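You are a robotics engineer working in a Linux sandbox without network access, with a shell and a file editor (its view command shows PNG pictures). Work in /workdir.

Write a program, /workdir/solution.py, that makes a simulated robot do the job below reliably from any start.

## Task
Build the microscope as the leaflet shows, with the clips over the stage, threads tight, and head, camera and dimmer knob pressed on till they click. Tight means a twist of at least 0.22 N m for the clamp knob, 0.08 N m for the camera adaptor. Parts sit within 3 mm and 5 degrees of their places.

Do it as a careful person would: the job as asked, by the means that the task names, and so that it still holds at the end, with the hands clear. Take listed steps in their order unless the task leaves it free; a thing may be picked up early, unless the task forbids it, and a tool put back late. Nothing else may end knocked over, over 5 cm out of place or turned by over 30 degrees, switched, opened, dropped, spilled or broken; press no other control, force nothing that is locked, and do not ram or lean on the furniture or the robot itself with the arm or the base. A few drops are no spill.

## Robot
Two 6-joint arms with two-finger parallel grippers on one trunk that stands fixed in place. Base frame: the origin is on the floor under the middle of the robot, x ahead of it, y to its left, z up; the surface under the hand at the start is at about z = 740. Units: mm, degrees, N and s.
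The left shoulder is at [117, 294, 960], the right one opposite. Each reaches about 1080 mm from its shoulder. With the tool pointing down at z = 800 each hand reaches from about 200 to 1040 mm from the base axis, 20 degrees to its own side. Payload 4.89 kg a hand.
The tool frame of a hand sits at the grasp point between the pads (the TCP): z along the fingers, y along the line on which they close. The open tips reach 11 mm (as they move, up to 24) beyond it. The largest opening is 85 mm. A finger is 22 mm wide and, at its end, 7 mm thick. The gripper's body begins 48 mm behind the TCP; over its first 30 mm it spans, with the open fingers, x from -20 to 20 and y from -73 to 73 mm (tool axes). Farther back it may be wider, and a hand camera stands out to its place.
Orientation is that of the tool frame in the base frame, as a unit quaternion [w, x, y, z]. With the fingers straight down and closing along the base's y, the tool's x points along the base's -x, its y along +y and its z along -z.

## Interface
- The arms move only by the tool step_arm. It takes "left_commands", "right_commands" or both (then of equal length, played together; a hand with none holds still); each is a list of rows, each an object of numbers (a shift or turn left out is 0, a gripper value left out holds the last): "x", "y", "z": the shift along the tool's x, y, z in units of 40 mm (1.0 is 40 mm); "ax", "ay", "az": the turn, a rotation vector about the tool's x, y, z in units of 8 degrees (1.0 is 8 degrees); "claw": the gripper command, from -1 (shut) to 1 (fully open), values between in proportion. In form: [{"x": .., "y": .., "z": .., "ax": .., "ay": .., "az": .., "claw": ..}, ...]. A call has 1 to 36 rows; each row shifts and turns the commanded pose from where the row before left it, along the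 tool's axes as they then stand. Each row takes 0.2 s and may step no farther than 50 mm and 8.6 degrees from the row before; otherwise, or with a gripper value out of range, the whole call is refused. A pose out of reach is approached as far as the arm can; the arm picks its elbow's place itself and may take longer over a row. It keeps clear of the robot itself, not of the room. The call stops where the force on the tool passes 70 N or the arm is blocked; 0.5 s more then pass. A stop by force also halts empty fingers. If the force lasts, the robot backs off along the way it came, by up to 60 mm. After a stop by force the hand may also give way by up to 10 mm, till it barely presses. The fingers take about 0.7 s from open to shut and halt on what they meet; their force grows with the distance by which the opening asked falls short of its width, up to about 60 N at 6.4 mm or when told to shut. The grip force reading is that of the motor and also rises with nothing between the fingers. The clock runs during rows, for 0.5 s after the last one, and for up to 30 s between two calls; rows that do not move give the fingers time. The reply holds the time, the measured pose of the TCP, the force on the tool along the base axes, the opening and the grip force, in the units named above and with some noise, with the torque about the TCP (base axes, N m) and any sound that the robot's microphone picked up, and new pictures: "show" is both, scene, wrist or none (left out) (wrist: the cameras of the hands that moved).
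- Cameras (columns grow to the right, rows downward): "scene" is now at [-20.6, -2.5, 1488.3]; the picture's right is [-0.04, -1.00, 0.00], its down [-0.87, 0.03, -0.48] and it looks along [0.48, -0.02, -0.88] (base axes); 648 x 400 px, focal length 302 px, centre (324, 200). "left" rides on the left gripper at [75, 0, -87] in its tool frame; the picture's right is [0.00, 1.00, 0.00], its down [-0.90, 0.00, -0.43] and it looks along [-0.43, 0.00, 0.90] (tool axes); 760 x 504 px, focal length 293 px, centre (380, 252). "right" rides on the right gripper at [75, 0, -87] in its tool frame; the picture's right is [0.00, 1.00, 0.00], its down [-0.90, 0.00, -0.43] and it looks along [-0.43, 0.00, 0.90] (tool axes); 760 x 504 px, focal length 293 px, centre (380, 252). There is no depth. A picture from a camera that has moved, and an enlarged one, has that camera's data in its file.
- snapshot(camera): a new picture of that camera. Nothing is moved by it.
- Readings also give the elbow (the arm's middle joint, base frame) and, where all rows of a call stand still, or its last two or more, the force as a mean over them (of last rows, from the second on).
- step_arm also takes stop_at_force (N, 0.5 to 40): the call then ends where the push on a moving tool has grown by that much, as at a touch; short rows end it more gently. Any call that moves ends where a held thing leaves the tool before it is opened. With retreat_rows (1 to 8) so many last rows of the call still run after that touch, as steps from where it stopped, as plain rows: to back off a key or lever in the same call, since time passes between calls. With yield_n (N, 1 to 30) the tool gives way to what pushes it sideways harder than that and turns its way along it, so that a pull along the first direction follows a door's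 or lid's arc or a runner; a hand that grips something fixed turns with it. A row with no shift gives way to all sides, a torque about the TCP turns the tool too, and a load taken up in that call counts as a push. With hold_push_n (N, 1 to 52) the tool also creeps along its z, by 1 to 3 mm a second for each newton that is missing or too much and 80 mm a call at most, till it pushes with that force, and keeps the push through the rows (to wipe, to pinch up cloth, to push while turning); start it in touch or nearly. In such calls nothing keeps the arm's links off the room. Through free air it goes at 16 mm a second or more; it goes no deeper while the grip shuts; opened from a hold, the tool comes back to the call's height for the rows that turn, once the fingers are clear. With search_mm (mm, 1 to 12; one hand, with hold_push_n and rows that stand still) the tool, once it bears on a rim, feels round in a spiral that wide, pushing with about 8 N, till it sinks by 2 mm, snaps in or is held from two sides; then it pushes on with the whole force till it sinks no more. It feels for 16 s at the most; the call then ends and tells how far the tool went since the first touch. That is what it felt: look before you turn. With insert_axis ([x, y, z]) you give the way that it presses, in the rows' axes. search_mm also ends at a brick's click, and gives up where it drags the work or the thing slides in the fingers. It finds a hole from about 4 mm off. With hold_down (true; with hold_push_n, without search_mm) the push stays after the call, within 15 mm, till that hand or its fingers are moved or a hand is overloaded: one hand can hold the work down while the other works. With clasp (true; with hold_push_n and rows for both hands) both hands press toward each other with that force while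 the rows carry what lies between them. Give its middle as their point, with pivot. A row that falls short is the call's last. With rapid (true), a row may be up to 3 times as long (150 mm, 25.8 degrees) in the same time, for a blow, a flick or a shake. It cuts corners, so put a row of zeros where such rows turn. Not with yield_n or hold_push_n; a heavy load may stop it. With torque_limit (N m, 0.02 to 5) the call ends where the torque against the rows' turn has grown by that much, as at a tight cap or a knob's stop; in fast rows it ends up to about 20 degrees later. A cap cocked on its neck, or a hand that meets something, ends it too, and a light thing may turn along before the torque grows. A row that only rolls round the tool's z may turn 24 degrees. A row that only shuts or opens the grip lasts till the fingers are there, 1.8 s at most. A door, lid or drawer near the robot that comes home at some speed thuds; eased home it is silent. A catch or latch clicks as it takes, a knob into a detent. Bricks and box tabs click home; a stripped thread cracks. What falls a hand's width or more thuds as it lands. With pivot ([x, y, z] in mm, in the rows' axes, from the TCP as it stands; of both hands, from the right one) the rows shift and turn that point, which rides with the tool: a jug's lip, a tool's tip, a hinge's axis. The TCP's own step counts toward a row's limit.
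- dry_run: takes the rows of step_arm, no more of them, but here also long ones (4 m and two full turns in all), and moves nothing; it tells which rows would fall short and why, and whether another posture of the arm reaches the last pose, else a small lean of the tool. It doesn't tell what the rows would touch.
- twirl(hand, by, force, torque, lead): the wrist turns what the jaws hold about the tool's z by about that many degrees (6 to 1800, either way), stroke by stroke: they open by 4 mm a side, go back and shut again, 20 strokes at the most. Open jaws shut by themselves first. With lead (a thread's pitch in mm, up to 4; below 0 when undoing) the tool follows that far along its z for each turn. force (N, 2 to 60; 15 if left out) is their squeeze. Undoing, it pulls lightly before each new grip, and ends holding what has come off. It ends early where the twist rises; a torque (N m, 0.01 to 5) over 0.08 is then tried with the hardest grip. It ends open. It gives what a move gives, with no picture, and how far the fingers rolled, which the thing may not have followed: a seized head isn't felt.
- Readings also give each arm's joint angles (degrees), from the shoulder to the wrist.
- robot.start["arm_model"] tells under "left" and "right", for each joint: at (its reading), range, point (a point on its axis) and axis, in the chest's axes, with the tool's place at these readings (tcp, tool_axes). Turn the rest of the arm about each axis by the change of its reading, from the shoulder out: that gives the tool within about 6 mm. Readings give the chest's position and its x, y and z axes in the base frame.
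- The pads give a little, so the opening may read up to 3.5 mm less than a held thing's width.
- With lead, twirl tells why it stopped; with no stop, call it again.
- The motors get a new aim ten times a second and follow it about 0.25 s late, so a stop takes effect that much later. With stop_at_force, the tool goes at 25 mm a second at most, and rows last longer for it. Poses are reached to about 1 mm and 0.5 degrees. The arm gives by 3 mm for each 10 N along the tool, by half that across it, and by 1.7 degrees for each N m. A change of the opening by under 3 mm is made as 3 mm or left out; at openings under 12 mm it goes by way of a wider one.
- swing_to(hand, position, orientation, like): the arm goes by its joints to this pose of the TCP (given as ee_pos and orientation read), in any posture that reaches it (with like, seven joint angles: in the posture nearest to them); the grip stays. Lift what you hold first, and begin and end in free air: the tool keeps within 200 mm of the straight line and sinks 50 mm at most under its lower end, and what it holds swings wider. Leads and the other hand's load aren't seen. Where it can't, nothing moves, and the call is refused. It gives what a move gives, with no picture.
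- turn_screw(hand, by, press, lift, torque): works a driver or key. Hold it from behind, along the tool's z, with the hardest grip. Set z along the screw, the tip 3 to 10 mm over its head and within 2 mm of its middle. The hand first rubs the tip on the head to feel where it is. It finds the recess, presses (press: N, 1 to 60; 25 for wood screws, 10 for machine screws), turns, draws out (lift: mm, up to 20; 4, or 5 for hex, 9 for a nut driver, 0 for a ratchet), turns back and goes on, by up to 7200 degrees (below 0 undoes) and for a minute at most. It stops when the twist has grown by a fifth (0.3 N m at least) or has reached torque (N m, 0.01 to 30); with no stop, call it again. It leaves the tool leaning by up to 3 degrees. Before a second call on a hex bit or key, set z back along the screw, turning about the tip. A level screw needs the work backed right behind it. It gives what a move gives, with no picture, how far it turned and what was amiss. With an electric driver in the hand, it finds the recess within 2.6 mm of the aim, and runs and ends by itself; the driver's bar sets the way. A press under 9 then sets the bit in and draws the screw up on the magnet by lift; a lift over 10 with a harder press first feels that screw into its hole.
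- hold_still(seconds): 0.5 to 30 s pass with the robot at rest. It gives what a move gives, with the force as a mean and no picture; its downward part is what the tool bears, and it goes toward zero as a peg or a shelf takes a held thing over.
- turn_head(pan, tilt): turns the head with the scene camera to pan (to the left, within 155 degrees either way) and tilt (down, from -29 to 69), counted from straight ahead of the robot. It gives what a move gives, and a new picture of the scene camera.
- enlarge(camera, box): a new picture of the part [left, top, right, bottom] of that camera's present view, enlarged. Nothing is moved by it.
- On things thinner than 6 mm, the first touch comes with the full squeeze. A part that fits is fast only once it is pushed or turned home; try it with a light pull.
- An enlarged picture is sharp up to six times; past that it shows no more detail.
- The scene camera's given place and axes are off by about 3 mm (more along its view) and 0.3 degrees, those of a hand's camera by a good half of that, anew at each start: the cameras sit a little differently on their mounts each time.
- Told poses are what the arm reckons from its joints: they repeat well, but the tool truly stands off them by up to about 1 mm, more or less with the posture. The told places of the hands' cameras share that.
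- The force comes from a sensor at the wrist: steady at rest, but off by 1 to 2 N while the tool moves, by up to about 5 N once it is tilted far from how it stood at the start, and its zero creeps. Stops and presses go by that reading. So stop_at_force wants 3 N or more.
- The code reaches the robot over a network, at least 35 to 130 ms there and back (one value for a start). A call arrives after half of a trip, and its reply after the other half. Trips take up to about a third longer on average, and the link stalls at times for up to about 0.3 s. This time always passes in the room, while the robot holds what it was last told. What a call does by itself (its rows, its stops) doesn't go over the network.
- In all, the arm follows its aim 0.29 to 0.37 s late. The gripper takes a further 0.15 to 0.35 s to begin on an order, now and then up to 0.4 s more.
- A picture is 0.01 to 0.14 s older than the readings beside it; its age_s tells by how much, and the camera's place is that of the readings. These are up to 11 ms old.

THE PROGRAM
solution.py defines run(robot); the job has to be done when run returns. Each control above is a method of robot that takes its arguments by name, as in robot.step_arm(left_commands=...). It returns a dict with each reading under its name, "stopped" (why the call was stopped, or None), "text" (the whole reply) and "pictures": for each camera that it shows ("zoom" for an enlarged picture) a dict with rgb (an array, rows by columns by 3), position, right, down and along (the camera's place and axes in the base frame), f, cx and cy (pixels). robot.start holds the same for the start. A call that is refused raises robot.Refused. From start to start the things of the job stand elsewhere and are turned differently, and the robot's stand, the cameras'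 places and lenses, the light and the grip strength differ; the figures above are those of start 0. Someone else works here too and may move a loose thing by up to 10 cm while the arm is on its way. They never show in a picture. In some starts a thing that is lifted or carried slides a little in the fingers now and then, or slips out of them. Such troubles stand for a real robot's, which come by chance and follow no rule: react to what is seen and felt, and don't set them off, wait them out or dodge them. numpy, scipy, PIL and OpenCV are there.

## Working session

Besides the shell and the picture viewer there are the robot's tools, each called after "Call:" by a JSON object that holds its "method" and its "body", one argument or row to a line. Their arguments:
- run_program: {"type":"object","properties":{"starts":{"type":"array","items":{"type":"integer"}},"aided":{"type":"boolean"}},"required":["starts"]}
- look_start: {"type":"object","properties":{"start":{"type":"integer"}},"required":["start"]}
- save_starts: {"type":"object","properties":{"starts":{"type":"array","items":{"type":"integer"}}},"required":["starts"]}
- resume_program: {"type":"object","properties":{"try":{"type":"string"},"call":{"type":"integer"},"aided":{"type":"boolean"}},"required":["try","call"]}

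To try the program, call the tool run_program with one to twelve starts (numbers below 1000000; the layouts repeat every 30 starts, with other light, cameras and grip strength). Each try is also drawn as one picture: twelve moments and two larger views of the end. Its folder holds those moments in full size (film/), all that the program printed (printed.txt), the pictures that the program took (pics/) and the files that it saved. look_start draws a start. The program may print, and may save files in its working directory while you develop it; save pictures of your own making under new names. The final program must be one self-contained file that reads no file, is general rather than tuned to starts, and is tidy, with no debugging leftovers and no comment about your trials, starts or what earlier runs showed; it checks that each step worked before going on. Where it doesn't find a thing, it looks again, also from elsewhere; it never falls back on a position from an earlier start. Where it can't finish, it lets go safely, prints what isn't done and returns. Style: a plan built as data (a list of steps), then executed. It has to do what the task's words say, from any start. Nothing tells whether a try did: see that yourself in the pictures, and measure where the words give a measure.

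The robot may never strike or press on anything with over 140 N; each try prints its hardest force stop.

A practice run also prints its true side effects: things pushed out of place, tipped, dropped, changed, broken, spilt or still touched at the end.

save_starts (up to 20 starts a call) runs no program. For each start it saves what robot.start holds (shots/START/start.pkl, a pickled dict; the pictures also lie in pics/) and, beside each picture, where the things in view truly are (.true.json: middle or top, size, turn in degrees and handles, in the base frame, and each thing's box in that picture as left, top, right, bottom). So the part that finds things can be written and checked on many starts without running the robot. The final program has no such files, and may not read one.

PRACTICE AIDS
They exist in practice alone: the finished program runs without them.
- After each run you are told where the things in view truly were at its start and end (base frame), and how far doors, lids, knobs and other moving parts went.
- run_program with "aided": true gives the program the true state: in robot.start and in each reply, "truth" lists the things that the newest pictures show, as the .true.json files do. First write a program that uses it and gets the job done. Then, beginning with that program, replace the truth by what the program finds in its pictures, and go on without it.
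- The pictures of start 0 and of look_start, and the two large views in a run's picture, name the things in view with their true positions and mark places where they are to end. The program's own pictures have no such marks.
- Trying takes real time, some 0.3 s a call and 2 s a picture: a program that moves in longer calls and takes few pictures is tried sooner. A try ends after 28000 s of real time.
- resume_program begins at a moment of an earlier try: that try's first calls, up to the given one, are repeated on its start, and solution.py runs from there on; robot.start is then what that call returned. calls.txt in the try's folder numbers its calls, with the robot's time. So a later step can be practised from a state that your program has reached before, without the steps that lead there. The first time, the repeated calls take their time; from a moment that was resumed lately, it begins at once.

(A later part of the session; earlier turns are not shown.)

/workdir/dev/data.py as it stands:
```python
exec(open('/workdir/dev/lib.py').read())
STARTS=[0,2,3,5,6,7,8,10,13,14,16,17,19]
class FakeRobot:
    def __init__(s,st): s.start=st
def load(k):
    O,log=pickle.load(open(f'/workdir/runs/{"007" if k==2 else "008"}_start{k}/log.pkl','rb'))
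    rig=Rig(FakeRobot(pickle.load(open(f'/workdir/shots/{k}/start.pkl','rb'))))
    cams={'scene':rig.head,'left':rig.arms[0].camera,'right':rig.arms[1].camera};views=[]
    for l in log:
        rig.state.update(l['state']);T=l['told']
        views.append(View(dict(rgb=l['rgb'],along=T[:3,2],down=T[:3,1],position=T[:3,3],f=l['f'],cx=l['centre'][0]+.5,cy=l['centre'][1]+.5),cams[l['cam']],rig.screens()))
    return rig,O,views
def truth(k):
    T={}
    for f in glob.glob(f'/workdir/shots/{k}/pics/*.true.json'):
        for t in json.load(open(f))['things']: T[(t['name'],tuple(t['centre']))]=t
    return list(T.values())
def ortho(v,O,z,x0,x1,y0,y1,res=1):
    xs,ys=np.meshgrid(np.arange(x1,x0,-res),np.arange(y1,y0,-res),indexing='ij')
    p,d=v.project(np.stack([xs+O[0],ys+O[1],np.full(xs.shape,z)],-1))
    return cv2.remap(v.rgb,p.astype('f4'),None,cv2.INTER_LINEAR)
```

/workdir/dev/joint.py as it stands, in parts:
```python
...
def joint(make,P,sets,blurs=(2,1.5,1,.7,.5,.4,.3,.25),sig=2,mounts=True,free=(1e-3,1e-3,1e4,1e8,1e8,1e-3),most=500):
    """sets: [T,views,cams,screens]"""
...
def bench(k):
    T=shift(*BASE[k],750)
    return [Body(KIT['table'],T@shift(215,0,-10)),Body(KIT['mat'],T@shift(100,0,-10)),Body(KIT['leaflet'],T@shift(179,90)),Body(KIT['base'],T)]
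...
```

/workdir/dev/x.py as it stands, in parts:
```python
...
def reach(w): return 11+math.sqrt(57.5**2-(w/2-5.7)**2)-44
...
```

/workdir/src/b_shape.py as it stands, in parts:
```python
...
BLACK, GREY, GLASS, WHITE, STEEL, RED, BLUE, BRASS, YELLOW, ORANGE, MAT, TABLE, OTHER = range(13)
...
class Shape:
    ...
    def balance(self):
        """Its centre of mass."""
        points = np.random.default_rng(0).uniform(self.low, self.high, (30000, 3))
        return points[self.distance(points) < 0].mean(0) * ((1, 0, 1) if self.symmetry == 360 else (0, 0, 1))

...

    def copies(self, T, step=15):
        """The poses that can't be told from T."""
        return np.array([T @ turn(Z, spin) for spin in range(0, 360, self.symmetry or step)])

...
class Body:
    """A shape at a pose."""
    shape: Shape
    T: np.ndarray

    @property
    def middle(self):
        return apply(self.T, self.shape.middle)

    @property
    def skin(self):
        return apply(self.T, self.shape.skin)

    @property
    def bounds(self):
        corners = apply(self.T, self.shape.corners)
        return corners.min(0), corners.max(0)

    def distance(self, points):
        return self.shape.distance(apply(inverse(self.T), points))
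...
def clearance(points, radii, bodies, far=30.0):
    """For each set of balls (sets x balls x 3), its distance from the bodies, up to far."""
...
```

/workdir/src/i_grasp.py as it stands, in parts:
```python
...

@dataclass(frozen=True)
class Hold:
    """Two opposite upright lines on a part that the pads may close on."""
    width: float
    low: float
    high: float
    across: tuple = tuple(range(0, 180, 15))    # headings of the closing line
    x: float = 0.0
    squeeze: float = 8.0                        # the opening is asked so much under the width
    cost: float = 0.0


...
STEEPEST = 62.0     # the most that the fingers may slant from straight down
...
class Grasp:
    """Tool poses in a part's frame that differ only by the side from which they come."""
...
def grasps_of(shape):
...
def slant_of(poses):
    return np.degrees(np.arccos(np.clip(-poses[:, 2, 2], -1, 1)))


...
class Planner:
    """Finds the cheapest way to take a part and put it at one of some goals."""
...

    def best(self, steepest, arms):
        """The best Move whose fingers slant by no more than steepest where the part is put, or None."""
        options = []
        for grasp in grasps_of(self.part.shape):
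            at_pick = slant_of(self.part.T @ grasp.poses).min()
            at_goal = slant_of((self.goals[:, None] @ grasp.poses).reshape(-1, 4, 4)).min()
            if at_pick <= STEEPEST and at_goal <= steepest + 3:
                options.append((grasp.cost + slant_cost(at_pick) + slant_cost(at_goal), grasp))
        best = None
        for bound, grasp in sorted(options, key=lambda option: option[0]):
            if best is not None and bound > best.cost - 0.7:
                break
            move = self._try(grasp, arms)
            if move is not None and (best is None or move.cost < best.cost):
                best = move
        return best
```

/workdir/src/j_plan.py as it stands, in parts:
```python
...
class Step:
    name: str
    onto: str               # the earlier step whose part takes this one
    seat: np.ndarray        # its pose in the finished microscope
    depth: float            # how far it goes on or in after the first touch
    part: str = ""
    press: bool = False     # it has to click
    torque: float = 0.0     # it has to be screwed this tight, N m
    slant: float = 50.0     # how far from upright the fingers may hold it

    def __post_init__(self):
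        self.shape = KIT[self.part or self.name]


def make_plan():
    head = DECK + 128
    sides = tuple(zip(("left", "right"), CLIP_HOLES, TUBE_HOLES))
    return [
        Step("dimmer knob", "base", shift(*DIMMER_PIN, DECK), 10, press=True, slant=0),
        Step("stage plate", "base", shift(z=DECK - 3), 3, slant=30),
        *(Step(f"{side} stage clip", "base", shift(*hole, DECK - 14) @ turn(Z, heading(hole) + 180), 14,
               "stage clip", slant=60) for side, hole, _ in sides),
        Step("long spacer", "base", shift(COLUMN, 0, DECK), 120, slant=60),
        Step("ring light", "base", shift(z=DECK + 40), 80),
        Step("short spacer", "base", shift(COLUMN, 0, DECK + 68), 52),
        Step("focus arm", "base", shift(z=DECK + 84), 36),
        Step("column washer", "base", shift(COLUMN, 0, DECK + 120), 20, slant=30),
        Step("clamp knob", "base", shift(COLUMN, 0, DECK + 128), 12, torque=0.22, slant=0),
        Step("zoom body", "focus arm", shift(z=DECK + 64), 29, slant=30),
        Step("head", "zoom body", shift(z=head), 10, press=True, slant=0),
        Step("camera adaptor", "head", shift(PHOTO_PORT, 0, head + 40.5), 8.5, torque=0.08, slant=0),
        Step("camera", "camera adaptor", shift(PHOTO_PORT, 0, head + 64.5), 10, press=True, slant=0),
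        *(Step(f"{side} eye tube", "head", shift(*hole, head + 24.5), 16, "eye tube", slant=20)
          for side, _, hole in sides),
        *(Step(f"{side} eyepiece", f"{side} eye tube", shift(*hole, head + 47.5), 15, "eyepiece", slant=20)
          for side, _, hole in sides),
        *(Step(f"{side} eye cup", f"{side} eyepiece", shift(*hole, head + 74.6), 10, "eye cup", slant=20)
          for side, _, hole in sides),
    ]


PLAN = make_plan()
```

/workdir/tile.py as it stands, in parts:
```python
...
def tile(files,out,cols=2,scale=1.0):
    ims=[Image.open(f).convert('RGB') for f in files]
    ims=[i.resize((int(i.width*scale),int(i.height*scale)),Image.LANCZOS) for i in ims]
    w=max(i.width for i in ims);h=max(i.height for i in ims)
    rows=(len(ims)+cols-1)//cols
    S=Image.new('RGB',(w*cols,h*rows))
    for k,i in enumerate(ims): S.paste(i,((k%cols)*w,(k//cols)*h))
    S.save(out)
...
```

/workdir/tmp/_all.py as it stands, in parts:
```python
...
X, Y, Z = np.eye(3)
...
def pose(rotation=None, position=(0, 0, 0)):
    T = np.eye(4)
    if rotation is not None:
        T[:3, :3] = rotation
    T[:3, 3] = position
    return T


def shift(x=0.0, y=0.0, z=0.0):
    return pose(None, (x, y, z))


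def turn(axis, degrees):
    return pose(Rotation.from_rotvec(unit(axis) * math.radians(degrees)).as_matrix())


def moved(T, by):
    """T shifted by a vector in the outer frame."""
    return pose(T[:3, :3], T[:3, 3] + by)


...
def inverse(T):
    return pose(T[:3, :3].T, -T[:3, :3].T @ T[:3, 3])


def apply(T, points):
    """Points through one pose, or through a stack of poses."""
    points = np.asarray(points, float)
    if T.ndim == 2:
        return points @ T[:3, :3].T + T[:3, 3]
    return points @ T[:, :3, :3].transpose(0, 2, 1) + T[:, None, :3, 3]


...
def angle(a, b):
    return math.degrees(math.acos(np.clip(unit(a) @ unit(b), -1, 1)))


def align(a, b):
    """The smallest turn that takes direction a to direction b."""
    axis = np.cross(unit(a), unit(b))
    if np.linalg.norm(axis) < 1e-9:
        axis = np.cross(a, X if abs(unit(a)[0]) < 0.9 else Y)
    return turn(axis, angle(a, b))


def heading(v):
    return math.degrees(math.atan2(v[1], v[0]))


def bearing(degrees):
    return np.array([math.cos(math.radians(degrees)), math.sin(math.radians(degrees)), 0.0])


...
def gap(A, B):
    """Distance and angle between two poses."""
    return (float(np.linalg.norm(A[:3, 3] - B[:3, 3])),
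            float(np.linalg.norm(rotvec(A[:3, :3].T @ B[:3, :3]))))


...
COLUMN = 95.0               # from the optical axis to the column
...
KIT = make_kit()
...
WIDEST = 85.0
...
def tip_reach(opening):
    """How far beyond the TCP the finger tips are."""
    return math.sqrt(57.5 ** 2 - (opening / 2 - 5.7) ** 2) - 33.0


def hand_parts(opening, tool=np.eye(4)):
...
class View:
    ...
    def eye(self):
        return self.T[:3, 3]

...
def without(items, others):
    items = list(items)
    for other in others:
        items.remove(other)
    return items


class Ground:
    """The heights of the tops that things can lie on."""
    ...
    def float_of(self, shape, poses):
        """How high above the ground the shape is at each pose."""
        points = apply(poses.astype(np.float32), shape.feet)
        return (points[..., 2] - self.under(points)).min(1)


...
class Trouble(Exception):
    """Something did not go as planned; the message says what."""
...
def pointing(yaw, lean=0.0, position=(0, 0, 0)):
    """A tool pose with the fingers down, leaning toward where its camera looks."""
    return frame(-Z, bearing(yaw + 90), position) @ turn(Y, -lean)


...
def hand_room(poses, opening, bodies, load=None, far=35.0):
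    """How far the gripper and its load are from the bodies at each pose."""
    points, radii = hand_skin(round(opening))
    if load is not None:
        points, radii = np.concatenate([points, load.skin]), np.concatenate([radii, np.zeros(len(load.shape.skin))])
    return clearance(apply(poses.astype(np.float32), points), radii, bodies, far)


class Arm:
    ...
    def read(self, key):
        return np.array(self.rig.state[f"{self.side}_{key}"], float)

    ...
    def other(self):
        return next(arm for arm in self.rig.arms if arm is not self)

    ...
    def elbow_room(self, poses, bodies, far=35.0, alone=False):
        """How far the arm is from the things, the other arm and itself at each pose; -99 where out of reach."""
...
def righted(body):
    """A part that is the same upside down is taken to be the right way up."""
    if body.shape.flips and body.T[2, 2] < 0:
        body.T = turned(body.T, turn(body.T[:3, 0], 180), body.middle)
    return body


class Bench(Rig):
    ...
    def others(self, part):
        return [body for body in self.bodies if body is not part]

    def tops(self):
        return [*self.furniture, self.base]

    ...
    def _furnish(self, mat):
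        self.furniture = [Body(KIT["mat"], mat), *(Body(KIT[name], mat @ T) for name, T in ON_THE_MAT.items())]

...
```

View /workdir/tmp/a.png

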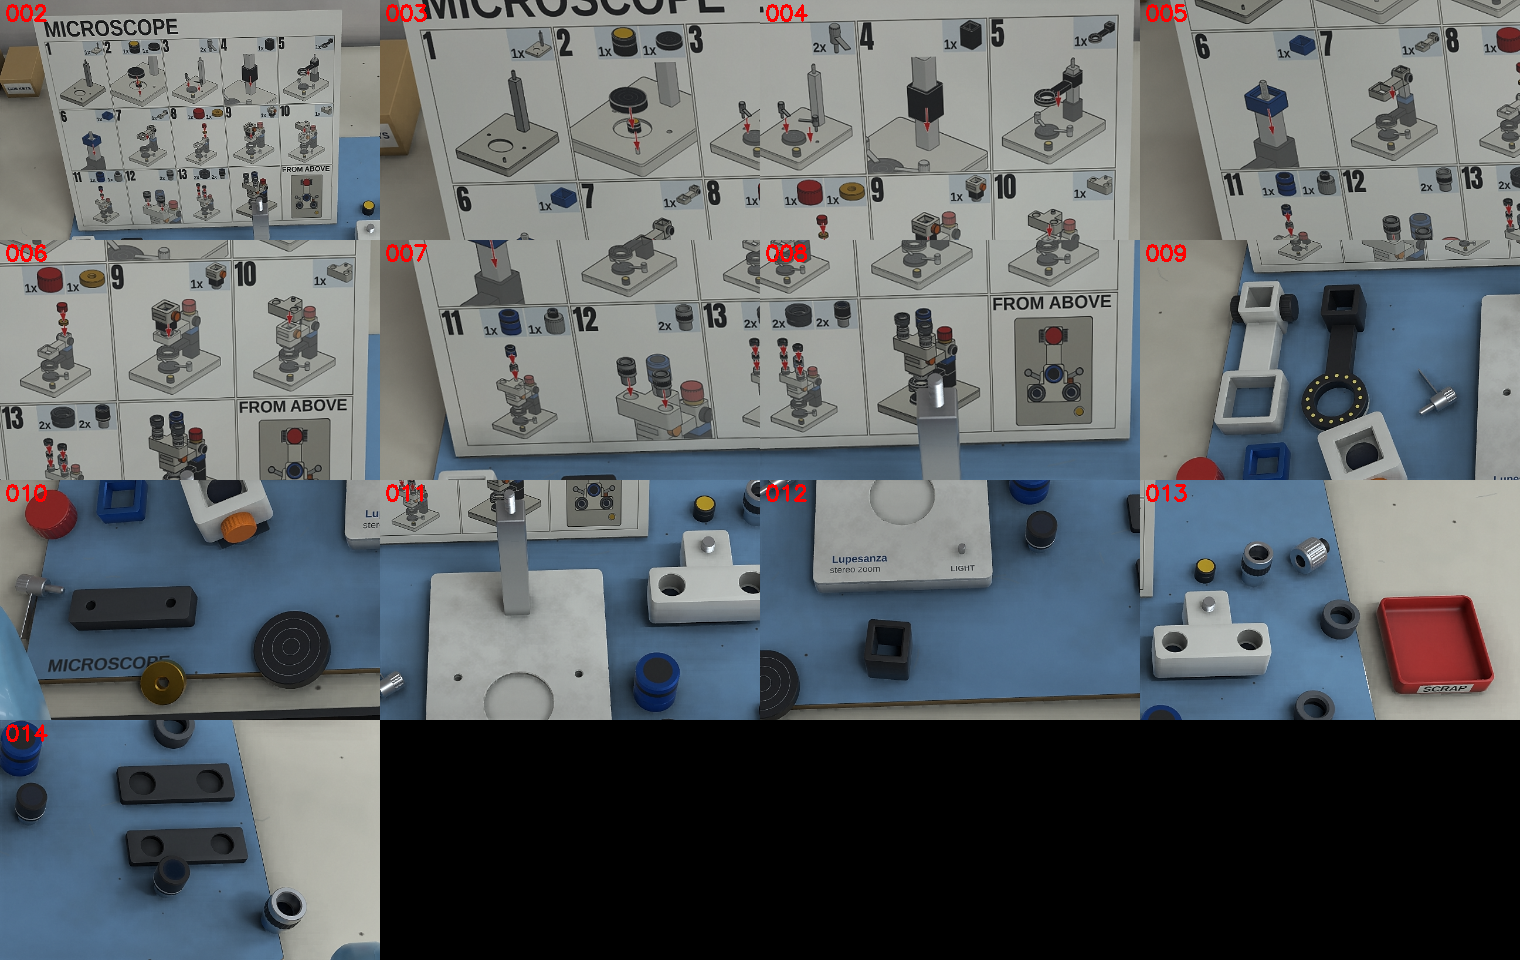

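```bash
cd /workdir && python - <<'E'
import re
s=open('src/i_grasp.py').read()
s=s.replace('''    across: tuple = tuple(range(0, 180, 15))    # headings of the closing line
''','''    across: tuple = ALL_ROUND                   # headings of the closing line
''')
s=s.replace('''@dataclass(frozen=True)
class Hold:''','''ALL_ROUND = tuple(range(0, 180, 15))


@dataclass(frozen=True)
class Hold:''')
s=s.replace('''    def best(self, steepest, arms):
        """The best Move whose fingers slant by no more than steepest where the part is put, or None."""
        options = []
        for grasp in grasps_of(self.part.shape):
''','''    def best(self, steepest, arms):
        """The best Move whose fingers slant by no more than steepest where the part is put, or None."""
        options = []
        level = turn(Z, heading(self.part.T[2, :3]))        # makes one closing line of a round hold level
        for grasp in grasps_of(self.part.shape):
            if grasp.hold.across == ALL_ROUND:
                grasp = Grasp(grasp.hold, grasp.slant, level @ grasp.poses, grasp.cost)
''')
open('src/i_grasp.py','w').write(s)
E
cat > dev/plantest.py <<'E'
exec(open('/workdir/dev/joint.py').read())
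def setup(k):
    b=Job(FakeRobot(pickle.load(open(f'/workdir/shots/{k}/start.pkl','rb'))));m,bb=pickle.load(open('/workdir/tmp/prep.pkl','rb'))[k]
    b._furnish(bb[0][1]@shift(100,0,-10));b.built['base']=Body(KIT['base'],bb[0][1])
    for n,T in pickle.load(open('tmp/found.pkl','rb'))[k]:
        (b.loose if KIT[n].tips else b.furniture).append(righted(Body(KIT[n],T)))
    for p in b.loose: p.T[2,3]-=Ground(b.tops()).float_of(p.shape,p.T[None])[0]*(p.shape.name not in('head',))
    return b
def say(p,m):
    return f"{m.arm.side} cost {m.cost:.1f} open {m.opening-m.hold.width:.0f} slants {slant_of(np.array([p.T@m.grasp,m.goal@m.grasp])).round()} tip z {apply(m.grasp,[0,0,tip_reach(m.hold.width)])[2]:.1f} cam {heading((m.goal@m.grasp)[:3,0]):.0f} to tilt {angle(m.goal[:3,2],Z):.0f} at {m.goal[:3,3].round()}"
if __name__=='__main__':
  for k in map(int,sys.argv[1:]):
    b=setup(k)
    for st in PLAN:
        p=[x for x in b.loose if x.shape is st.shape][0];t=time.time();tilt=angle(p.T[:3,2],Z)
        for hop in range(4):
            try: m,final=b.plan_move(st,p)
            except Trouble as e: print(k,st.name,round(tilt),p.middle.round(),'NONE',e,'%.1fs'%(time.time()-t));break
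            if tilt>10 or not final or hop or os.environ.get('ALL'): print(k,st.name,round(angle(p.T[:3,2],Z)),p.middle.round(),say(p,m),final,'%.1fs'%(time.time()-t),flush=True)
            p.T=m.goal
            if final: break
        b.loose.remove(p);p.T=b.seat(st);b.built[st.name]=p
E
cat > src/k_job.py <<'E'


# ---------------------------------------------------------------------------
# Doing the steps
# ---------------------------------------------------------------------------

SEATS = {"base": np.eye(4), **{step.name: step.seat for step in PLAN}}
HOVER = 25.0        # how far above its first touch a part is looked at


class Job(Bench):
    def seat(self, step):
        """Where the step's part belongs, going by the part that takes it."""
        T = self.built[step.onto].T @ inverse(SEATS[step.onto]) @ step.seat
        return pose(turn(Z, heading(T[:3, 0]))[:3, :3], T[:3, 3])

    def free_spots(self, part, count):
        """Places on the mat that have room round them and are easy to reach."""
        steps = np.arange(-270, 271, 15.0)
        points = apply(self.furniture[0].T, [(x, y, 10) for x in steps[2:-2] for y in steps])
        things = [body for body in self.others(part) if body.shape.materials[0] not in (MAT, TABLE)]
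        room = clearance(points[:, None] + 12 * Z, 0.0, things, 90.0) - part.shape.radius
        worth = np.where(room > 15, room, -999) - 0.1 * np.linalg.norm(points - (500, part.middle[1], 750), axis=1)
        for _ in range(count):
            spot = points[np.argmax(worth)]
            worth[np.linalg.norm(points - spot, axis=1) < 100] -= 999
            yield spot

    def stations(self, part):
        """Sets of poses in which the part may be put down to be taken anew, the most upright first."""
        shape, up = part.shape, part.T[2, :3]
        rests = [np.eye(4)] * shape.stands
        for rest in shape.rests[np.argsort(-shape.rests[:, 2, :3] @ up)]:
            if shape.symmetry == 0:
                rest = turn(Y, -angle(rest[:3, 2], Z)) @ turn(Z, -heading(up))
            if rest[2, 2] > up[2] - 0.3 and all(angle(rest[2, :3], other[2, :3]) > 25 for other in rests):
                rests.append(rest)
        for rest in [*sorted(rests[:4], key=lambda rest: -round(2 * rest[2, 2])), part.T]:
            rest = moved(rest, -apply(rest, shape.middle))
            rest = moved(rest, -apply(rest, shape.corners)[:, 2].min() * Z)
            for spot in self.free_spots(part, 3):
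                yield [shift(*spot) @ turn(Z, yaw) @ rest for yaw in range(0, 360, 15)]

    def plan_move(self, step, part):
        """A Move toward the step's seat, and whether it gets the part there."""
        seat = self.seat(step)
        for goals in [step.shape.copies(seat)] + [[seat @ turn(Z, yaw) for yaw in range(0, 360, 15)]] * step.swivels:
            move = Planner(self, part, goals, step.depth + HOVER).best(step.slant, self.arms)
            if move is not None:
                return move, True
        for goals in self.stations(part):
            move = Planner(self, part, goals, HOVER).best(STEEPEST, self.arms)
            if move is not None:
                return move, False
        raise Trouble(f"there is no room to take the {part.shape.name}")
E
python - <<'E'
s=open('/workdir/src/j_plan.py').read()
s=s.replace('''    slant: float = 50.0 ''','''    swivels: bool = False   # it may go in any way round and be turned there
    slant: float = 50.0 ''').replace('"stage clip", slant=60)','"stage clip", swivels=True, slant=60)')
open('/workdir/src/j_plan.py','w').write(s)
s=open('/workdir/src/b_shape.py').read()
s=s.replace('''    def copies(self, T, step=15):''','''    @property
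    def stands(self):
        """Whether it can be stood upright on a level surface."""
        sole = self.corners[self.corners[:, 2] < self.low[2] + 0.3, :2] - self.balance[:2]
        return bool(ConvexHull(sole).equations[:, 2].max() < -4)

    def copies(self, T, step=15):''')
open('/workdir/src/b_shape.py','w').write(s)
E
export OMP_NUM_THREADS=1; (timeout 550 python dev/plantest.py 0 3 5 6 7 > tmp/o1 2>&1 &) ; timeout 550 python dev/plantest.py 10 13 14 17 19 > tmp/o2 2>&1; sleep 20; cat tmp/o1 tmp/o2
```

```text
0 left stage clip 78 [434. 148. 759.] left cost 13.8 open 14 slants [23. 42.] tip z 32.5 cam 102 to tilt 42 at [457. 167. 754.] False 3.9s
0 left stage clip 42 [480. 160. 760.] left cost 8.2 open 14 slants [21. 45.] tip z 28.5 cam 40 to tilt 0 at [419.  75. 760.] True 9.7s
0 right stage clip 91 [275. 337. 755.] NONE there is no room to take the stage clip 57.3s
0 column washer 32 [215. 233. 755.] right cost 17.2 open 14 slants [35. 35.] tip z 5.1 cam -73 to tilt 32 at [480. 233. 760.] False 13.6s
0 column washer 32 [480. 235. 764.] left cost 9.2 open 14 slants [17. 15.] tip z -0.3 cam 92 to tilt 0 at [489.  25. 894.] True 17.5s
0 clamp knob 2 [350. 336. 764.] left cost 5.2 open 14 slants [16. 15.] tip z 6.4 cam 172 to tilt 0 at [480. 295. 752.] False 4.1s
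0 clamp knob 0 [480. 295. 762.] left cost 3.9 open 14 slants [0. 0.] tip z 4.5 cam 150 to tilt 0 at [489.  25. 902.] True 4.7s
0 camera adaptor 87 [ 613. -258.  767.] right cost 8.7 open 14 slants [42. 45.] tip z 9.6 cam -102 to tilt 0 at [ 509. -155.  752.] False 2.3s
0 camera adaptor 0 [ 509. -155.  769.] right cost 3.5 open 14 slants [0. 0.] tip z 8.3 cam 30 to tilt 0 at [410.  25. 943.] True 3.2s
3 left stage clip 91 [498. 192. 763.] left cost 17.3 open 14 slants [46. 45.] tip z 32.0 cam -71 to tilt 0 at [571. -24. 761.] True 1.6s
3 right stage clip 88 [381. 265. 755.] left cost 9.9 open 14 slants [30. 48.] tip z 33.8 cam -83 to tilt 42 at [541. 179. 755.] False 8.1s
3 right stage clip 42 [526. 196. 761.] left cost 6.7 open 14 slants [27. 15.] tip z 25.4 cam 64 to tilt 0 at [ 571. -124.  760.] True 8.2s
3 camera adaptor 93 [ 754. -261.  770.] right cost 17.8 open 14 slants [50. 45.] tip z 19.2 cam -43 to tilt 0 at [ 661. -238.  753.] False 2.4s
3 camera adaptor 0 [ 661. -238.  770.] right cost 3.2 open 14 slants [0. 0.] tip z 8.3 cam 45 to tilt 0 at [561. -74. 943.] True 3.3s
3 right eyepiece 90 [ 462. -435.  762.] right cost 7.7 open 14 slants [45. 45.] tip z 17.5 cam -28 to tilt 0 at [ 647. -313.  752.] False 0.1s
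3 right eyepiece 0 [ 647. -313.  771.] right cost 3.4 open 14 slants [0. 0.] tip z 18.3 cam 45 to tilt 0 at [ 524. -108.  950.] True 0.2s
3 right eye cup 29 [ 364. -354.  765.] left cost 8.3 open 14 slants [17. 15.] tip z 7.2 cam -164 to tilt 0 at [ 524. -108.  977.] True 3.3s
5 dimmer knob 90 [ 464. -359.  752.] right cost 11.6 open 14 slants [30. 60.] tip z 10.0 cam 109 to tilt 0 at [ 819. -251.  752.] False 1.3s
5 dimmer knob 0 [ 819. -251.  759.] right cost 5.5 open 14 slants [0. 0.] tip z 4.8 cam -30 to tilt 0 at [439. -76. 773.] True 1.9s
5 left stage clip 91 [540. 117. 759.] NONE there is no room to take the stage clip 18.1s
5 right stage clip 107 [319. 137. 753.] NONE there is no room to take the stage clip 27.9s
5 head 91 [ 591. -193.  794.] right cost 8.0 open 14 slants [47. 45.] tip z 14.6 cam 120 to tilt 0 at [ 821. -253.  752.] False 0.1s
5 head 0 [ 819. -251.  776.] right cost 3.0 open 14 slants [0. 0.] tip z 22.1 cam 0 to tilt 0 at [494. -26. 901.] True 0.2s
5 camera adaptor 90 [ 653. -324.  766.] right cost 10.8 open 14 slants [34. 60.] tip z 12.3 cam 81 to tilt 0 at [ 624. -266.  751.] False 1.4s
5 camera adaptor 0 [ 624. -266.  768.] right cost 3.3 open 14 slants [0. 0.] tip z 8.3 cam -165 to tilt 0 at [510. -26. 941.] True 2.1s
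5 left eye cup 18 [ 319. -348.  757.] left cost 7.1 open 14 slants [18.  0.] tip z 7.1 cam 109 to tilt 0 at [472.   8. 976.] True 3.1s
5 right eye cup 32 [ 313. -167.  759.] left cost 6.7 open 14 slants [17. 15.] tip z 7.2 cam 21 to tilt 0 at [472. -60. 976.] True 2.2s
6 dimmer knob 34 [ 359. -160.  754.] left cost 8.8 open 14 slants [34.  0.] tip z 4.8 cam 53 to tilt 0 at [ 489. -124.  773.] True 0.9s
6 left stage clip 88 [501. 240. 755.] left cost 20.3 open 7 slants [28. 60.] tip z 32.5 cam 179 to tilt 0 at [569. -24. 758.] True 1.2s
6 right stage clip 87 [387. 237. 757.] NONE there is no room to take the stage clip 21.6s
6 camera adaptor 89 [ 742. -373.  765.] right cost 8.7 open 14 slants [44. 45.] tip z 9.6 cam 142 to tilt 0 at [ 825. -343.  751.] False 0.8s
6 camera adaptor 0 [ 825. -343.  768.] right cost 3.2 open 14 slants [0. 0.] tip z 8.3 cam -60 to tilt 0 at [560. -73. 941.] True 1.4s
6 left eye cup 25 [ 364. -379.  758.] right cost 8.2 open 14 slants [20. 45.] tip z 10.5 cam -173 to tilt 0 at [ 645. -314.  751.] False 9.4s
6 left eye cup 0 [ 645. -314.  760.] right cost 4.7 open 14 slants [0. 0.] tip z 7.1 cam 120 to tilt 0 at [522. -40. 975.] True 9.5s
6 right eye cup 25 [ 360. -216.  758.] left cost 6.6 open 14 slants [12. 15.] tip z 7.2 cam -163 to tilt 0 at [ 522. -108.  975.] True 2.7s
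7 left stage clip 90 [438. 203. 758.] left cost 14.7 open 7 slants [30. 48.] tip z 33.8 cam 112 to tilt 42 at [403.  81. 749.] False 2.3s
10 dimmer knob 89 [ 200. -117.  753.] right cost 5.4 open 14 slants [15. 15.] tip z 8.2 cam -90 to tilt 90 at [ 691. -156.  761.] False 7.6s
10 dimmer knob 90 [ 691. -149.  761.] right cost 3.5 open 14 slants [0. 0.] tip z 8.2 cam -90 to tilt 90 at [ 691. -156.  761.] False 9.2s
10 dimmer knob 90 [ 691. -149.  761.] right cost 3.5 open 14 slants [0. 0.] tip z 8.2 cam -90 to tilt 90 at [ 691. -156.  761.] False 10.8s
10 dimmer knob 90 [ 691. -149.  761.] right cost 3.5 open 14 slants [0. 0.] tip z 8.2 cam -90 to tilt 90 at [ 691. -156.  761.] False 12.4s
10 left stage clip 95 [310. 282. 759.] NONE there is no room to take the stage clip 21.9s
10 right stage clip 77 [548. 356. 758.] NONE there is no room to take the stage clip 31.5s
10 camera adaptor 90 [ 591. -189.  766.] right cost 10.3 open 14 slants [33. 60.] tip z 11.5 cam 81 to tilt 0 at [ 616. -194.  751.] False 1.8s
10 camera adaptor 0 [ 616. -194.  768.] right cost 3.5 open 14 slants [0. 0.] tip z 8.3 cam -105 to tilt 0 at [410.  75. 942.] True 2.6s
10 right eye tube 83 [ 410. -272.  757.] right cost 8.6 open 14 slants [27. 60.] tip z 25.9 cam -177 to tilt 0 at [ 496. -164.  751.] False 5.1s
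10 right eye tube 0 [ 496. -164.  770.] right cost 3.5 open 14 slants [0. 0.] tip z 22.0 cam -150 to tilt 0 at [373.  41. 926.] True 6.0s
13 dimmer knob 37 [ 308. -244.  754.] left cost 9.1 open 14 slants [10. 30.] tip z 5.8 cam -171 to tilt 0 at [ 804. -202.  751.] False 6.4s
13 dimmer knob 0 [ 804. -202.  758.] right cost 5.6 open 14 slants [0. 0.] tip z 4.8 cam 15 to tilt 0 at [439. -26. 772.] True 7.3s
13 left stage clip 88 [466. 261. 757.] NONE there is no room to take the stage clip 21.5s
13 right stage clip 18 [381. 342. 755.] left cost 5.7 open 14 slants [18.  0.] tip z 25.3 cam -92 to tilt 0 at [519. -26. 758.] True 1.9s
13 camera adaptor 90 [ 512. -148.  765.] right cost 8.7 open 14 slants [45. 45.] tip z 9.6 cam -169 to tilt 0 at [ 549. -126.  750.] False 1.0s
13 camera adaptor 0 [ 549. -126.  767.] right cost 3.4 open 14 slants [0. 0.] tip z 8.3 cam -150 to tilt 0 at [510.  24. 941.] True 1.9s
14 left stage clip 90 [383. 272. 759.] NONE there is no room to take the stage clip 21.3s
14 right stage clip 88 [453. 242. 758.] left cost 14.5 open 14 slants [43. 45.] tip z 30.1 cam -153 to tilt 0 at [568. -26. 758.] True 0.6s
14 camera adaptor 90 [ 751. -358.  757.] right cost 9.4 open 14 slants [30. 60.] tip z 16.1 cam 164 to tilt 0 at [ 628. -141.  751.] False 2.5s
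14 camera adaptor 0 [ 628. -141.  768.] right cost 3.4 open 14 slants [0. 0.] tip z 8.3 cam -0 to tilt 0 at [558.  25. 941.] True 3.3s
14 right eye tube 80 [ 407. -323.  757.] right cost 7.8 open 14 slants [37. 45.] tip z 18.6 cam -20 to tilt 0 at [ 643. -186.  751.] False 1.0s
14 right eye tube 0 [ 643. -186.  770.] right cost 3.4 open 14 slants [0. 0.] tip z 22.0 cam -120 to tilt 0 at [521.  -9. 925.] True 1.8s
14 right eye cup 30 [ 361. -216.  759.] left cost 6.5 open 14 slants [15. 15.] tip z 7.2 cam 42 to tilt 0 at [521.  -9. 975.] True 2.4s
17 left stage clip 19 [326. 179. 751.] left cost 5.7 open 14 slants [ 6. 15.] tip z 25.4 cam -112 to tilt 0 at [521.  76. 754.] True 0.1s
17 right stage clip 92 [374. 396. 745.] left cost 14.7 open 14 slants [47. 45.] tip z 30.1 cam -148 to tilt 0 at [521. -24. 754.] True 0.6s
17 camera adaptor 90 [ 363. -253.  761.] left cost 11.3 open 14 slants [45. 45.] tip z 9.6 cam -117 to tilt 0 at [ 612. -154.  746.] False 4.1s
17 camera adaptor 0 [ 612. -154.  763.] right cost 3.4 open 14 slants [0. 0.] tip z 8.3 cam 45 to tilt 0 at [512.  26. 937.] True 4.9s
17 left eye cup 28 [ 312. -150.  754.] left cost 6.4 open 14 slants [17. 15.] tip z 7.2 cam -80 to tilt 0 at [474.  59. 971.] True 2.5s
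17 right eye cup 34 [315. -90. 755.] right cost 6.3 open 14 slants [20. 15.] tip z 7.2 cam 16 to tilt 0 at [474.  -9. 971.] True 1.4s
19 left stage clip 16 [279.  59. 754.] left cost 5.5 open 14 slants [16.  0.] tip z 25.3 cam 87 to tilt 0 at [468.  76. 758.] True 1.6s
19 right stage clip 91 [306. 329. 757.] NONE there is no room to take the stage clip 17.3s
19 short spacer 1 [283. 250. 759.] NONE there is no room to take the short spacer 6.8s
19 camera adaptor 88 [ 642. -193.  765.] right cost 8.9 open 14 slants [28. 60.] tip z 11.5 cam 138 to tilt 0 at [ 709. -198.  750.] False 1.6s
19 camera adaptor 0 [ 709. -198.  767.] right cost 3.4 open 14 slants [0. 0.] tip z 8.3 cam 15 to tilt 0 at [459.  26. 941.] True 2.2s
19 right eyepiece 89 [ 397. -371.  754.] right cost 8.2 open 14 slants [44. 45.] tip z 17.5 cam 78 to tilt 0 at [ 544. -213.  750.] False 0.1s
19 right eyepiece 0 [ 544. -213.  769.] right cost 3.5 open 14 slants [0. 0.] tip z 18.5 cam -135 to tilt 0 at [422.  -8. 948.] True 0.5s
19 right eye cup 31 [ 263. -214.  757.] left cost 9.0 open 14 slants [23. 15.] tip z 7.2 cam 71 to tilt 0 at [422.  -8. 975.] True 2.6s
```

```bash
cd /workdir && cat > src/i_grasp.py <<'E'


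# ---------------------------------------------------------------------------
# Choosing how to take a part, so that it can also be put where it belongs
# ---------------------------------------------------------------------------

ALL_ROUND = tuple(range(0, 180, 15))


@dataclass(frozen=True)
class Hold:
    """Two opposite upright lines on a part that the pads may close on."""
    width: float
    low: float
    high: float
    across: tuple = ALL_ROUND       # headings of the closing line
    x: float = 0.0
    squeeze: float = 8.0            # the opening is asked so much under the width
    cost: float = 0.0

    def opened(self, more):
        return min(self.width + more, WIDEST)


HOLDS = {
    "dimmer knob": [Hold(20, 0.5, 14.3)],
    "stage plate": [Hold(56, 1, 11.3)],
    "stage clip": [Hold(14.4, 26.3, 35.3)],
    "long spacer": [Hold(34, 4, 38, (0, 90))],
    "ring light": [Hold(22, 1, 11, (90,), 52), Hold(34, 2, 26, (90,), COLUMN, cost=4)],
    "short spacer": [Hold(34, 2, 14, (0, 90))],
    "focus arm": [Hold(28, 2, 18, (90,), 52), Hold(54.4, 2.5, 17.5, (90,), cost=3)],
    "column washer": [Hold(31.8, 0.6, 7.4)],
    "clamp knob": [Hold(33.7, 2, 19.4)],
    "zoom body": [Hold(54, 44, 70.5, (0,))],
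    "head": [Hold(40, 12, 38.5, (90,), 15), Hold(74.5, 12, 38.5, (0,), -2.75, cost=1)],
    "camera adaptor": [Hold(28, 2, 23.5)],
    "camera": [Hold(36, 6, 34.6)],
    "eye tube": [Hold(28, 17, 37.4)],
    "eyepiece": [Hold(26, 16, 36)],
    "eye cup": [Hold(35, 8.1, 17.4, squeeze=4.0)],
}
STEEPEST = 62.0         # the most that the fingers may slant from straight down
BACK = 45.0             # how far behind its grasp the hand waits
WIDE, NARROW = 14, 6    # by how much the fingers open beyond a part's width


@cache
def bites(hold, slant):
    """Tool poses at one slant, the closing line along y, at which the pads cover enough of the hold; their costs."""
    reach = tip_reach(hold.width)
    aside = np.arange(-9, 12.1, 1.5) * np.sign(slant) if slant % 180 else [0.0]
    tips = np.array([(x, 0, z) for x in aside for z in np.arange(hold.low - 12, hold.high + 9, 1.0 + abs(slant) / 90)])
    poses = np.array([pointing(0, slant, tip) @ shift(z=-reach) for tip in tips])
    on_pad = apply(np.linalg.inv(poses), np.linspace(hold.low, hold.high, 40)[:, None] * Z) - (0, 0, reach)
    depth = np.minimum.reduce([11 - np.abs(on_pad[..., 0]), -on_pad[..., 2], 36 + on_pad[..., 2]])
    covered = np.clip(depth / 2.5, 0, 1).mean(1) * (hold.high - hold.low)
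    costs = hold.cost + 36 / np.clip(covered, 0.1, 16) + 0.03 * covered + 0.02 * np.abs(on_pad[..., 0].mean(1))
    return poses[covered > 3], costs[covered > 3]


def finger_ends(opening):
    return np.array([(x, side * (opening / 2 + y), tip_reach(opening) - back) for side in (1, -1) for y in (0, 6.4)
                     for x, back in ((-11, 2), (-8, 0), (0, 0), (8, 0), (11, 2))])


def slant_of(poses):
    return np.degrees(np.arccos(np.clip(-poses[..., 2, 2], -1, 1)))


def slant_cost(slant):
    return slant / 25 + (slant / 45) ** 2


def nearness(room, least, worth, far=12.0):
    return np.where(room < least, np.inf, worth / np.clip(room, 0.5, far) - worth / far)


@dataclass
class Move:
    """How an arm is to take a part (grasp: the tool in the part's frame) and where it is to put it."""
    arm: Arm
    hold: Hold
    grasp: np.ndarray
    opening: float
    start: np.ndarray
    goal: np.ndarray
    cost: float


class Planner:
    """Finds the cheapest way to take a part from one of some starts and put it at one of some goals."""

    def __init__(self, bench, part, starts, goals, rise, steepest=STEEPEST):
        self.arms, self.shape, self.rise, self.steepest = bench.arms, part.shape, rise, min(steepest + 3, STEEPEST)
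        self.starts, self.goals = np.asarray(starts), np.asarray(goals)
        others = bench.others(part)
        self.floor = [body for body in others if body.shape.materials[0] in (MAT, TABLE)]
        self.things = [*without(others, self.floor), *bench.stand]

    def _ways(self, hold, slant):
        """The sides from which a hold may be taken at this slant, and the least that each costs."""
        level = heading(self.starts[0, 2, :3]) * (hold.across == ALL_ROUND)     # one closing line is to be level
        ways = np.array([shift(hold.x) @ turn(Z, level + across + side) for across in hold.across for side in (-90, 90)])
        at_start, at_goal = (slant_of(T @ ways @ pointing(0, slant)) for T in (self.starts[0], self.goals[0]))
        fine = (at_start <= STEEPEST) & (at_goal <= self.steepest)
        return ways[fine], (slant_cost(at_start) + slant_cost(at_goal))[fine]

    def _grasps(self, hold, slant, ways):
        """For each way, the two best bites going by the fingers alone."""
        poses, costs = bites(hold, slant)
        grasps = ways[:, None] @ poses
        costs = np.tile(costs, (len(ways), 1))
        ends = apply(grasps.reshape(-1, 4, 4), finger_ends(hold.opened(NARROW)))
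        for places in (self.starts, self.goals):
            room = np.max([clearance(apply(T, ends), 0.0, self.floor + self.things, 12.0)
                           for T in places[::1 + len(places) // 5]], 0)
            costs += nearness(room, 0.7, 4.0).reshape(costs.shape)
        live = np.isfinite(costs)
        if live.any():
            points = apply(np.linalg.inv(grasps[live]), self.shape.skin).astype(np.float32)
            room = clearance(points, 0.0, hand_parts(hold.width + 8)[:2], 4.0)
            costs[live] += nearness(room, 0.7, 3.0, 3.5)
        rows, best = np.arange(len(ways))[:, None], np.argsort(costs, axis=1)[:, :2]
        live = np.isfinite(costs[rows, best])
        return grasps[rows, best][live], bites(hold, slant)[1][best][live]

    def _hand_costs(self, stops, opening):
        """What the nearness of things costs at each row of stops (the first is the deepest)."""
        costs = np.zeros(len(stops[0]))
        for poses, bodies, least, worth in [(stops[0], self.floor, 0.7, 4.0), (stops[0], self.things, 1.0, 5.0),
                                            *((poses, self.things, 1.0, 2.0) for poses in stops[1:])]:
            live = np.flatnonzero(np.isfinite(costs))
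            if len(live):
                costs[live] += nearness(hand_room(poses[live], opening, bodies, far=12.0), least, worth)
        return costs

    def _arm_costs(self, arm, stops, costs):
        costs = costs + slant_cost(slant_of(stops[0])) + 0.002 * np.maximum(-arm.sign * stops[0][:, 1, 3] + 100, 0)
        for poses in (stops[0], stops[-1], stops[0] @ shift(z=-BACK - 15)):
            live = np.flatnonzero(np.isfinite(costs))
            if len(live):
                costs[live] += nearness(arm.elbow_room(poses[live], self.things + self.floor, alone=True), 4, 6.0, 35)
        return costs

    def _end(self, places, grasps, openings, rise):
        """Costs (arm, place, grasp) of having the hand there, and the opening that suits each."""
        poses = (places[:, None] @ grasps).reshape(-1, 4, 4)
        _, firsts, copies = np.unique(poses.reshape(-1, 16).round(3) + 0.0, axis=0, return_index=True, return_inverse=True)
        poses, copies = poses[firsts], copies.reshape(len(places), -1)
        stops = [poses, poses @ shift(z=-18), poses @ shift(z=-BACK), shift(z=rise / 2) @ poses, shift(z=rise) @ poses]
        choices = np.array([self._hand_costs(stops, opening) + k for k, opening in enumerate(openings)])
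        costs = np.array([self._arm_costs(arm, stops, choices.min(0)) for arm in self.arms])
        return costs[:, copies], np.array(openings)[choices.argmin(0)][copies]

    def _try(self, hold, slant, ways):
        grasps, own = self._grasps(hold, slant, ways)
        if not len(grasps):
            return None
        points = apply(np.linalg.inv(grasps), self.shape.skin).astype(np.float32)
        own = own + nearness(clearance(points, 0.0, hand_parts(hold.width + 8), 4.0), 0.7, 3.0, 3.5)
        picks, openings = self._end(self.starts, grasps, [hold.opened(WIDE), hold.opened(NARROW)], 30)
        live = np.flatnonzero(np.isfinite(picks.min((0, 1)) + own))
        if not len(live):
            return None
        grasps, picks, openings = grasps[live], picks[..., live] + own[live], openings[:, live]
        puts = self._end(self.goals, grasps, [hold.opened(NARROW)], self.rise)[0]
        totals = picks.min(1)[:, None] + puts
        for k, arm in enumerate(self.arms):
            totals[k] += 0.3 * arm.parked + 0.3 * np.linalg.norm(
                (self.goals[:, None] @ grasps)[..., :2, 0] + arm.sign * Y[:2] * 0 + X[:2] * 0
                - (self.starts[picks[k].argmin(0)] @ grasps)[:, :2, 0], axis=-1)
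        k, goal, grasp = np.unravel_index(np.argmin(totals), totals.shape)
        start = picks[k, :, grasp].argmin()
        return Move(self.arms[k], hold, grasps[grasp], openings[start, grasp], self.starts[start], self.goals[goal],
                    totals[k, goal, grasp])

    def best(self):
        """The best Move, or None."""
        options = []
        for hold, slant in itertools.product(HOLDS[self.shape.name], range(-165, 181, 15)):
            ways, costs = self._ways(hold, slant)
            if len(ways) and len(bites(hold, slant)[1]):
                options.append((costs.min() + bites(hold, slant)[1].min(), hold, slant, ways))
        best = None
        for bound, *option in sorted(options, key=lambda option: option[0]):
            if best is not None and bound > best.cost - 0.7:
                break
            move = self._try(*option)
            if move is not None and move.cost < (math.inf if best is None else best.cost):
                best = move
        return best
E
python - <<'E'
s=open('/workdir/src/i_grasp.py').read()
s=s.replace(" + arm.sign * Y[:2] * 0 + X[:2] * 0\n","\n")
open('/workdir/src/i_grasp.py','w').write(s)
s=open('/workdir/src/k_job.py').read()
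s=s[:s.index('    def stations(self')]+'''    def stations(self, part, rest):
        """Poses with the tilt of rest in which the part may be put down, to be taken anew."""
        rest = moved(rest, -apply(rest, part.shape.middle))
        rest = moved(rest, -apply(rest, part.shape.corners)[:, 2].min() * Z)
        return [shift(*spot) @ turn(Z, yaw) @ rest for spot in self.free_spots(part, 3) for yaw in range(0, 360, 30)]

    def _advance(self, step, part, starts):
        """The best Move from one of the starts to the seat, or else to an upright stand on the mat."""
        seat, rise = self.seat(step), step.depth + HOVER
        choices = [(0.0, step.shape.copies(seat), rise, step.slant)]
        if step.swivels:
            choices.append((2.0, [seat @ turn(Z, yaw) for yaw in range(0, 360, 15)], rise, step.slant))
        if step.shape.stands and starts[0][2, 2] < 0.99:
            choices.append((6.0, self.stations(part, np.eye(4)), HOVER, STEEPEST))
        best = None
        for extra, *goals in choices:
            if best is None or best.cost > 8 + extra:
                move = Planner(self, part, starts, *goals).best()
                if move is not None and move.cost + extra < (math.inf if best is None else best.cost):
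                    best, move.cost = move, move.cost + extra
        return best

    def plan_move(self, step, part):
        """The next Move that brings a part toward its seat; it may first have to be laid down more handily."""
        direct = self._advance(step, part, [part.T])
        if direct is not None and direct.cost < AWKWARD:
            return direct
        for rest in part.shape.rests_near(part.T):
            stations = self.stations(part, rest)
            for _ in range(3):
                onward = self._advance(step, part, stations)
                if onward is None or direct is not None and onward.cost > direct.cost - 4:
                    break
                move = Planner(self, part, [part.T], [onward.start], HOVER).best()
                if move is not None:
                    return move
                stations = [T for T in stations if gap(T, onward.start)[1] > 40]
            if direct is not None:
                return direct
        raise Trouble(f"there is no room to take the {part.shape.name}")
'''
s=s.replace("HOVER = 25.0 ","AWKWARD = 20.0      # the cost of a Move beyond which a detour is looked for\nHOVER = 25.0 ")
open('/workdir/src/k_job.py','w').write(s)
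s=open('/workdir/src/b_shape.py').read()
s=s.replace('''    def copies(self, T, step=15):''','''    def rests_near(self, T):
        """The few different rests that are the least tilted from T, each turned as T is."""
        rests = np.concatenate([np.eye(4)[None][:self.stands], self.rests])
        ups = rests[:, 2, :3]
        if self.symmetry == 0:
            ups = np.outer(np.hypot(ups[:, 0], ups[:, 1]), bearing(heading(T[2, :3]))) + ups * Z
        chosen = []
        for up in ups[np.argsort(-ups @ T[2, :3])]:
            if all(angle(up, other) > 40 for other in chosen):
                chosen.append(up)
        return [align(T[:3, :3] @ up, Z) @ pose(T[:3, :3]) for up in chosen[:3]]

    def copies(self, T, step=15):''')
open('/workdir/src/b_shape.py','w').write(s)
s=open('/workdir/dev/plantest.py').read()
s=s.replace("m,final=b.plan_move(st,p)","m=b.plan_move(st,p);final=gap(m.goal,b.seat(st))[0]<1")
s=s.replace('''f"{m.arm.side} cost''','''f"{m.arm.side} cov {36/(min(bites_cost(m),99)):.0f} cost''') if 0 else s
open('/workdir/dev/plantest.py','w').write(s)
E
export OMP_NUM_THREADS=1; (ALL=1 timeout 550 python dev/plantest.py 0 > tmp/o1 2>&1 &) ; timeout 550 python dev/plantest.py 10 19 > tmp/o2 2>&1; sleep 5; cat tmp/o1 tmp/o2
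```

```text
0 dimmer knob 0 [ 600. -149.  760.] right cost 5.9 open 14 slants [0. 0.] tip z 4.5 cam -88 to tilt 0 at [339. -25. 774.] True 0.2s
0 stage plate 0 [235. 138. 759.] right cost 8.7 open 14 slants [0. 0.] tip z 4.0 cam -158 to tilt 0 at [394.  25. 771.] True 1.8s
0 left stage clip 78 [434. 148. 759.] right cost 8.1 open 14 slants [12.  1.] tip z 36.3 cam 127 to tilt 89 at [ 680. -196.  759.] False 3.1s
0 left stage clip 89 [ 704. -201.  759.] right cost 15.9 open 14 slants [59. 30.] tip z 25.0 cam 156 to tilt 0 at [419.  75. 760.] True 4.0s
0 right stage clip 91 [275. 337. 755.] NONE there is no room to take the stage clip 19.9s
0 long spacer 1 [255.  37. 773.] left cost 7.5 open 14 slants [31. 30.] tip z 20.0 cam 180 to tilt 0 at [489.  25. 774.] True 1.0s
0 ring light 6 [467. 229. 771.] left cost 6.2 open 14 slants [6. 0.] tip z 1.0 cam -0 to tilt 0 at [394.  25. 814.] True 0.5s
0 short spacer 1 [363. 282. 761.] left cost 10.3 open 6 slants [31. 30.] tip z 7.3 cam 180 to tilt 0 at [489.  25. 842.] True 0.7s
0 focus arm 1 [467. 302. 772.] left cost 3.7 open 14 slants [1. 0.] tip z 3.0 cam 180 to tilt 0 at [394.  25. 858.] True 0.3s
0 column washer 32 [215. 233. 755.] right cost 22.1 open 14 slants [16. 45.] tip z 8.1 cam -13 to tilt 0 at [ 254. -110.  752.] False 32.6s
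10 dimmer knob 89 [ 200. -117.  753.] right cost 6.8 open 14 slants [15. 15.] tip z 6.5 cam -125 to tilt 90 at [ 695. -143.  761.] False 2.3s
10 dimmer knob 90 [ 691. -149.  761.] right cost 19.1 open 14 slants [30. 60.] tip z 11.8 cam 144 to tilt 0 at [ 691. -149.  751.] False 3.0s
10 dimmer knob 0 [ 691. -149.  759.] right cost 5.8 open 14 slants [0. 0.] tip z 4.5 cam -120 to tilt 0 at [340.  25. 773.] True 3.2s
10 left stage clip 95 [310. 282. 759.] right cost 11.0 open 14 slants [10. 15.] tip z 38.1 cam -86 to tilt 90 at [ 673. -132.  758.] False 2.8s
10 left stage clip 90 [ 691. -149.  757.] right cost 16.0 open 14 slants [60. 30.] tip z 25.0 cam 83 to tilt 0 at [420. 125. 759.] True 3.6s
10 right stage clip 77 [548. 356. 758.] right cost 18.8 open 6 slants [28. 16.] tip z 36.0 cam -74 to tilt 89 at [ 670. -136.  758.] False 2.9s
10 right stage clip 89 [ 691. -149.  757.] right cost 15.5 open 14 slants [59. 30.] tip z 25.0 cam -149 to tilt 0 at [420.  25. 759.] True 3.8s
10 camera adaptor 90 [ 591. -189.  766.] right cost 17.3 open 14 slants [33. 60.] tip z 11.7 cam 96 to tilt 0 at [ 616. -194.  751.] False 0.8s
10 camera adaptor 0 [ 616. -194.  768.] right cost 3.6 open 14 slants [0. 0.] tip z 7.0 cam -135 to tilt 0 at [410.  75. 942.] True 1.0s
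10 right eye tube 83 [ 410. -272.  757.] right cost 15.3 open 14 slants [27. 60.] tip z 25.0 cam 168 to tilt 0 at [ 496. -164.  751.] False 1.1s
10 right eye tube 0 [ 496. -164.  770.] right cost 3.6 open 14 slants [0. 0.] tip z 21.0 cam 30 to tilt 0 at [373.  41. 926.] True 1.3s
19 left stage clip 16 [279.  59. 754.] left cost 5.9 open 14 slants [16.  0.] tip z 24.3 cam -93 to tilt 0 at [468.  76. 758.] True 0.8s
19 right stage clip 91 [306. 329. 757.] NONE there is no room to take the stage clip 25.5s
19 camera adaptor 88 [ 642. -193.  765.] right cost 15.4 open 14 slants [28. 60.] tip z 13.3 cam 153 to tilt 0 at [ 559. -153.  750.] False 1.0s
19 camera adaptor 0 [ 559. -153.  767.] right cost 3.5 open 14 slants [0. 0.] tip z 7.0 cam 150 to tilt 0 at [459.  26. 941.] True 1.3s
19 right eyepiece 89 [ 397. -371.  754.] right cost 14.8 open 14 slants [44. 45.] tip z 19.0 cam 48 to tilt 0 at [ 649. -228.  750.] False 0.4s
19 right eyepiece 0 [ 649. -228.  769.] right cost 3.5 open 14 slants [0. 0.] tip z 20.0 cam 15 to tilt 0 at [422.  -8. 948.] True 0.6s
19 right eye cup 31 [ 263. -214.  757.] left cost 9.2 open 14 slants [23. 15.] tip z 6.6 cam 41 to tilt 0 at [422.  -8. 975.] True 0.6s
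```

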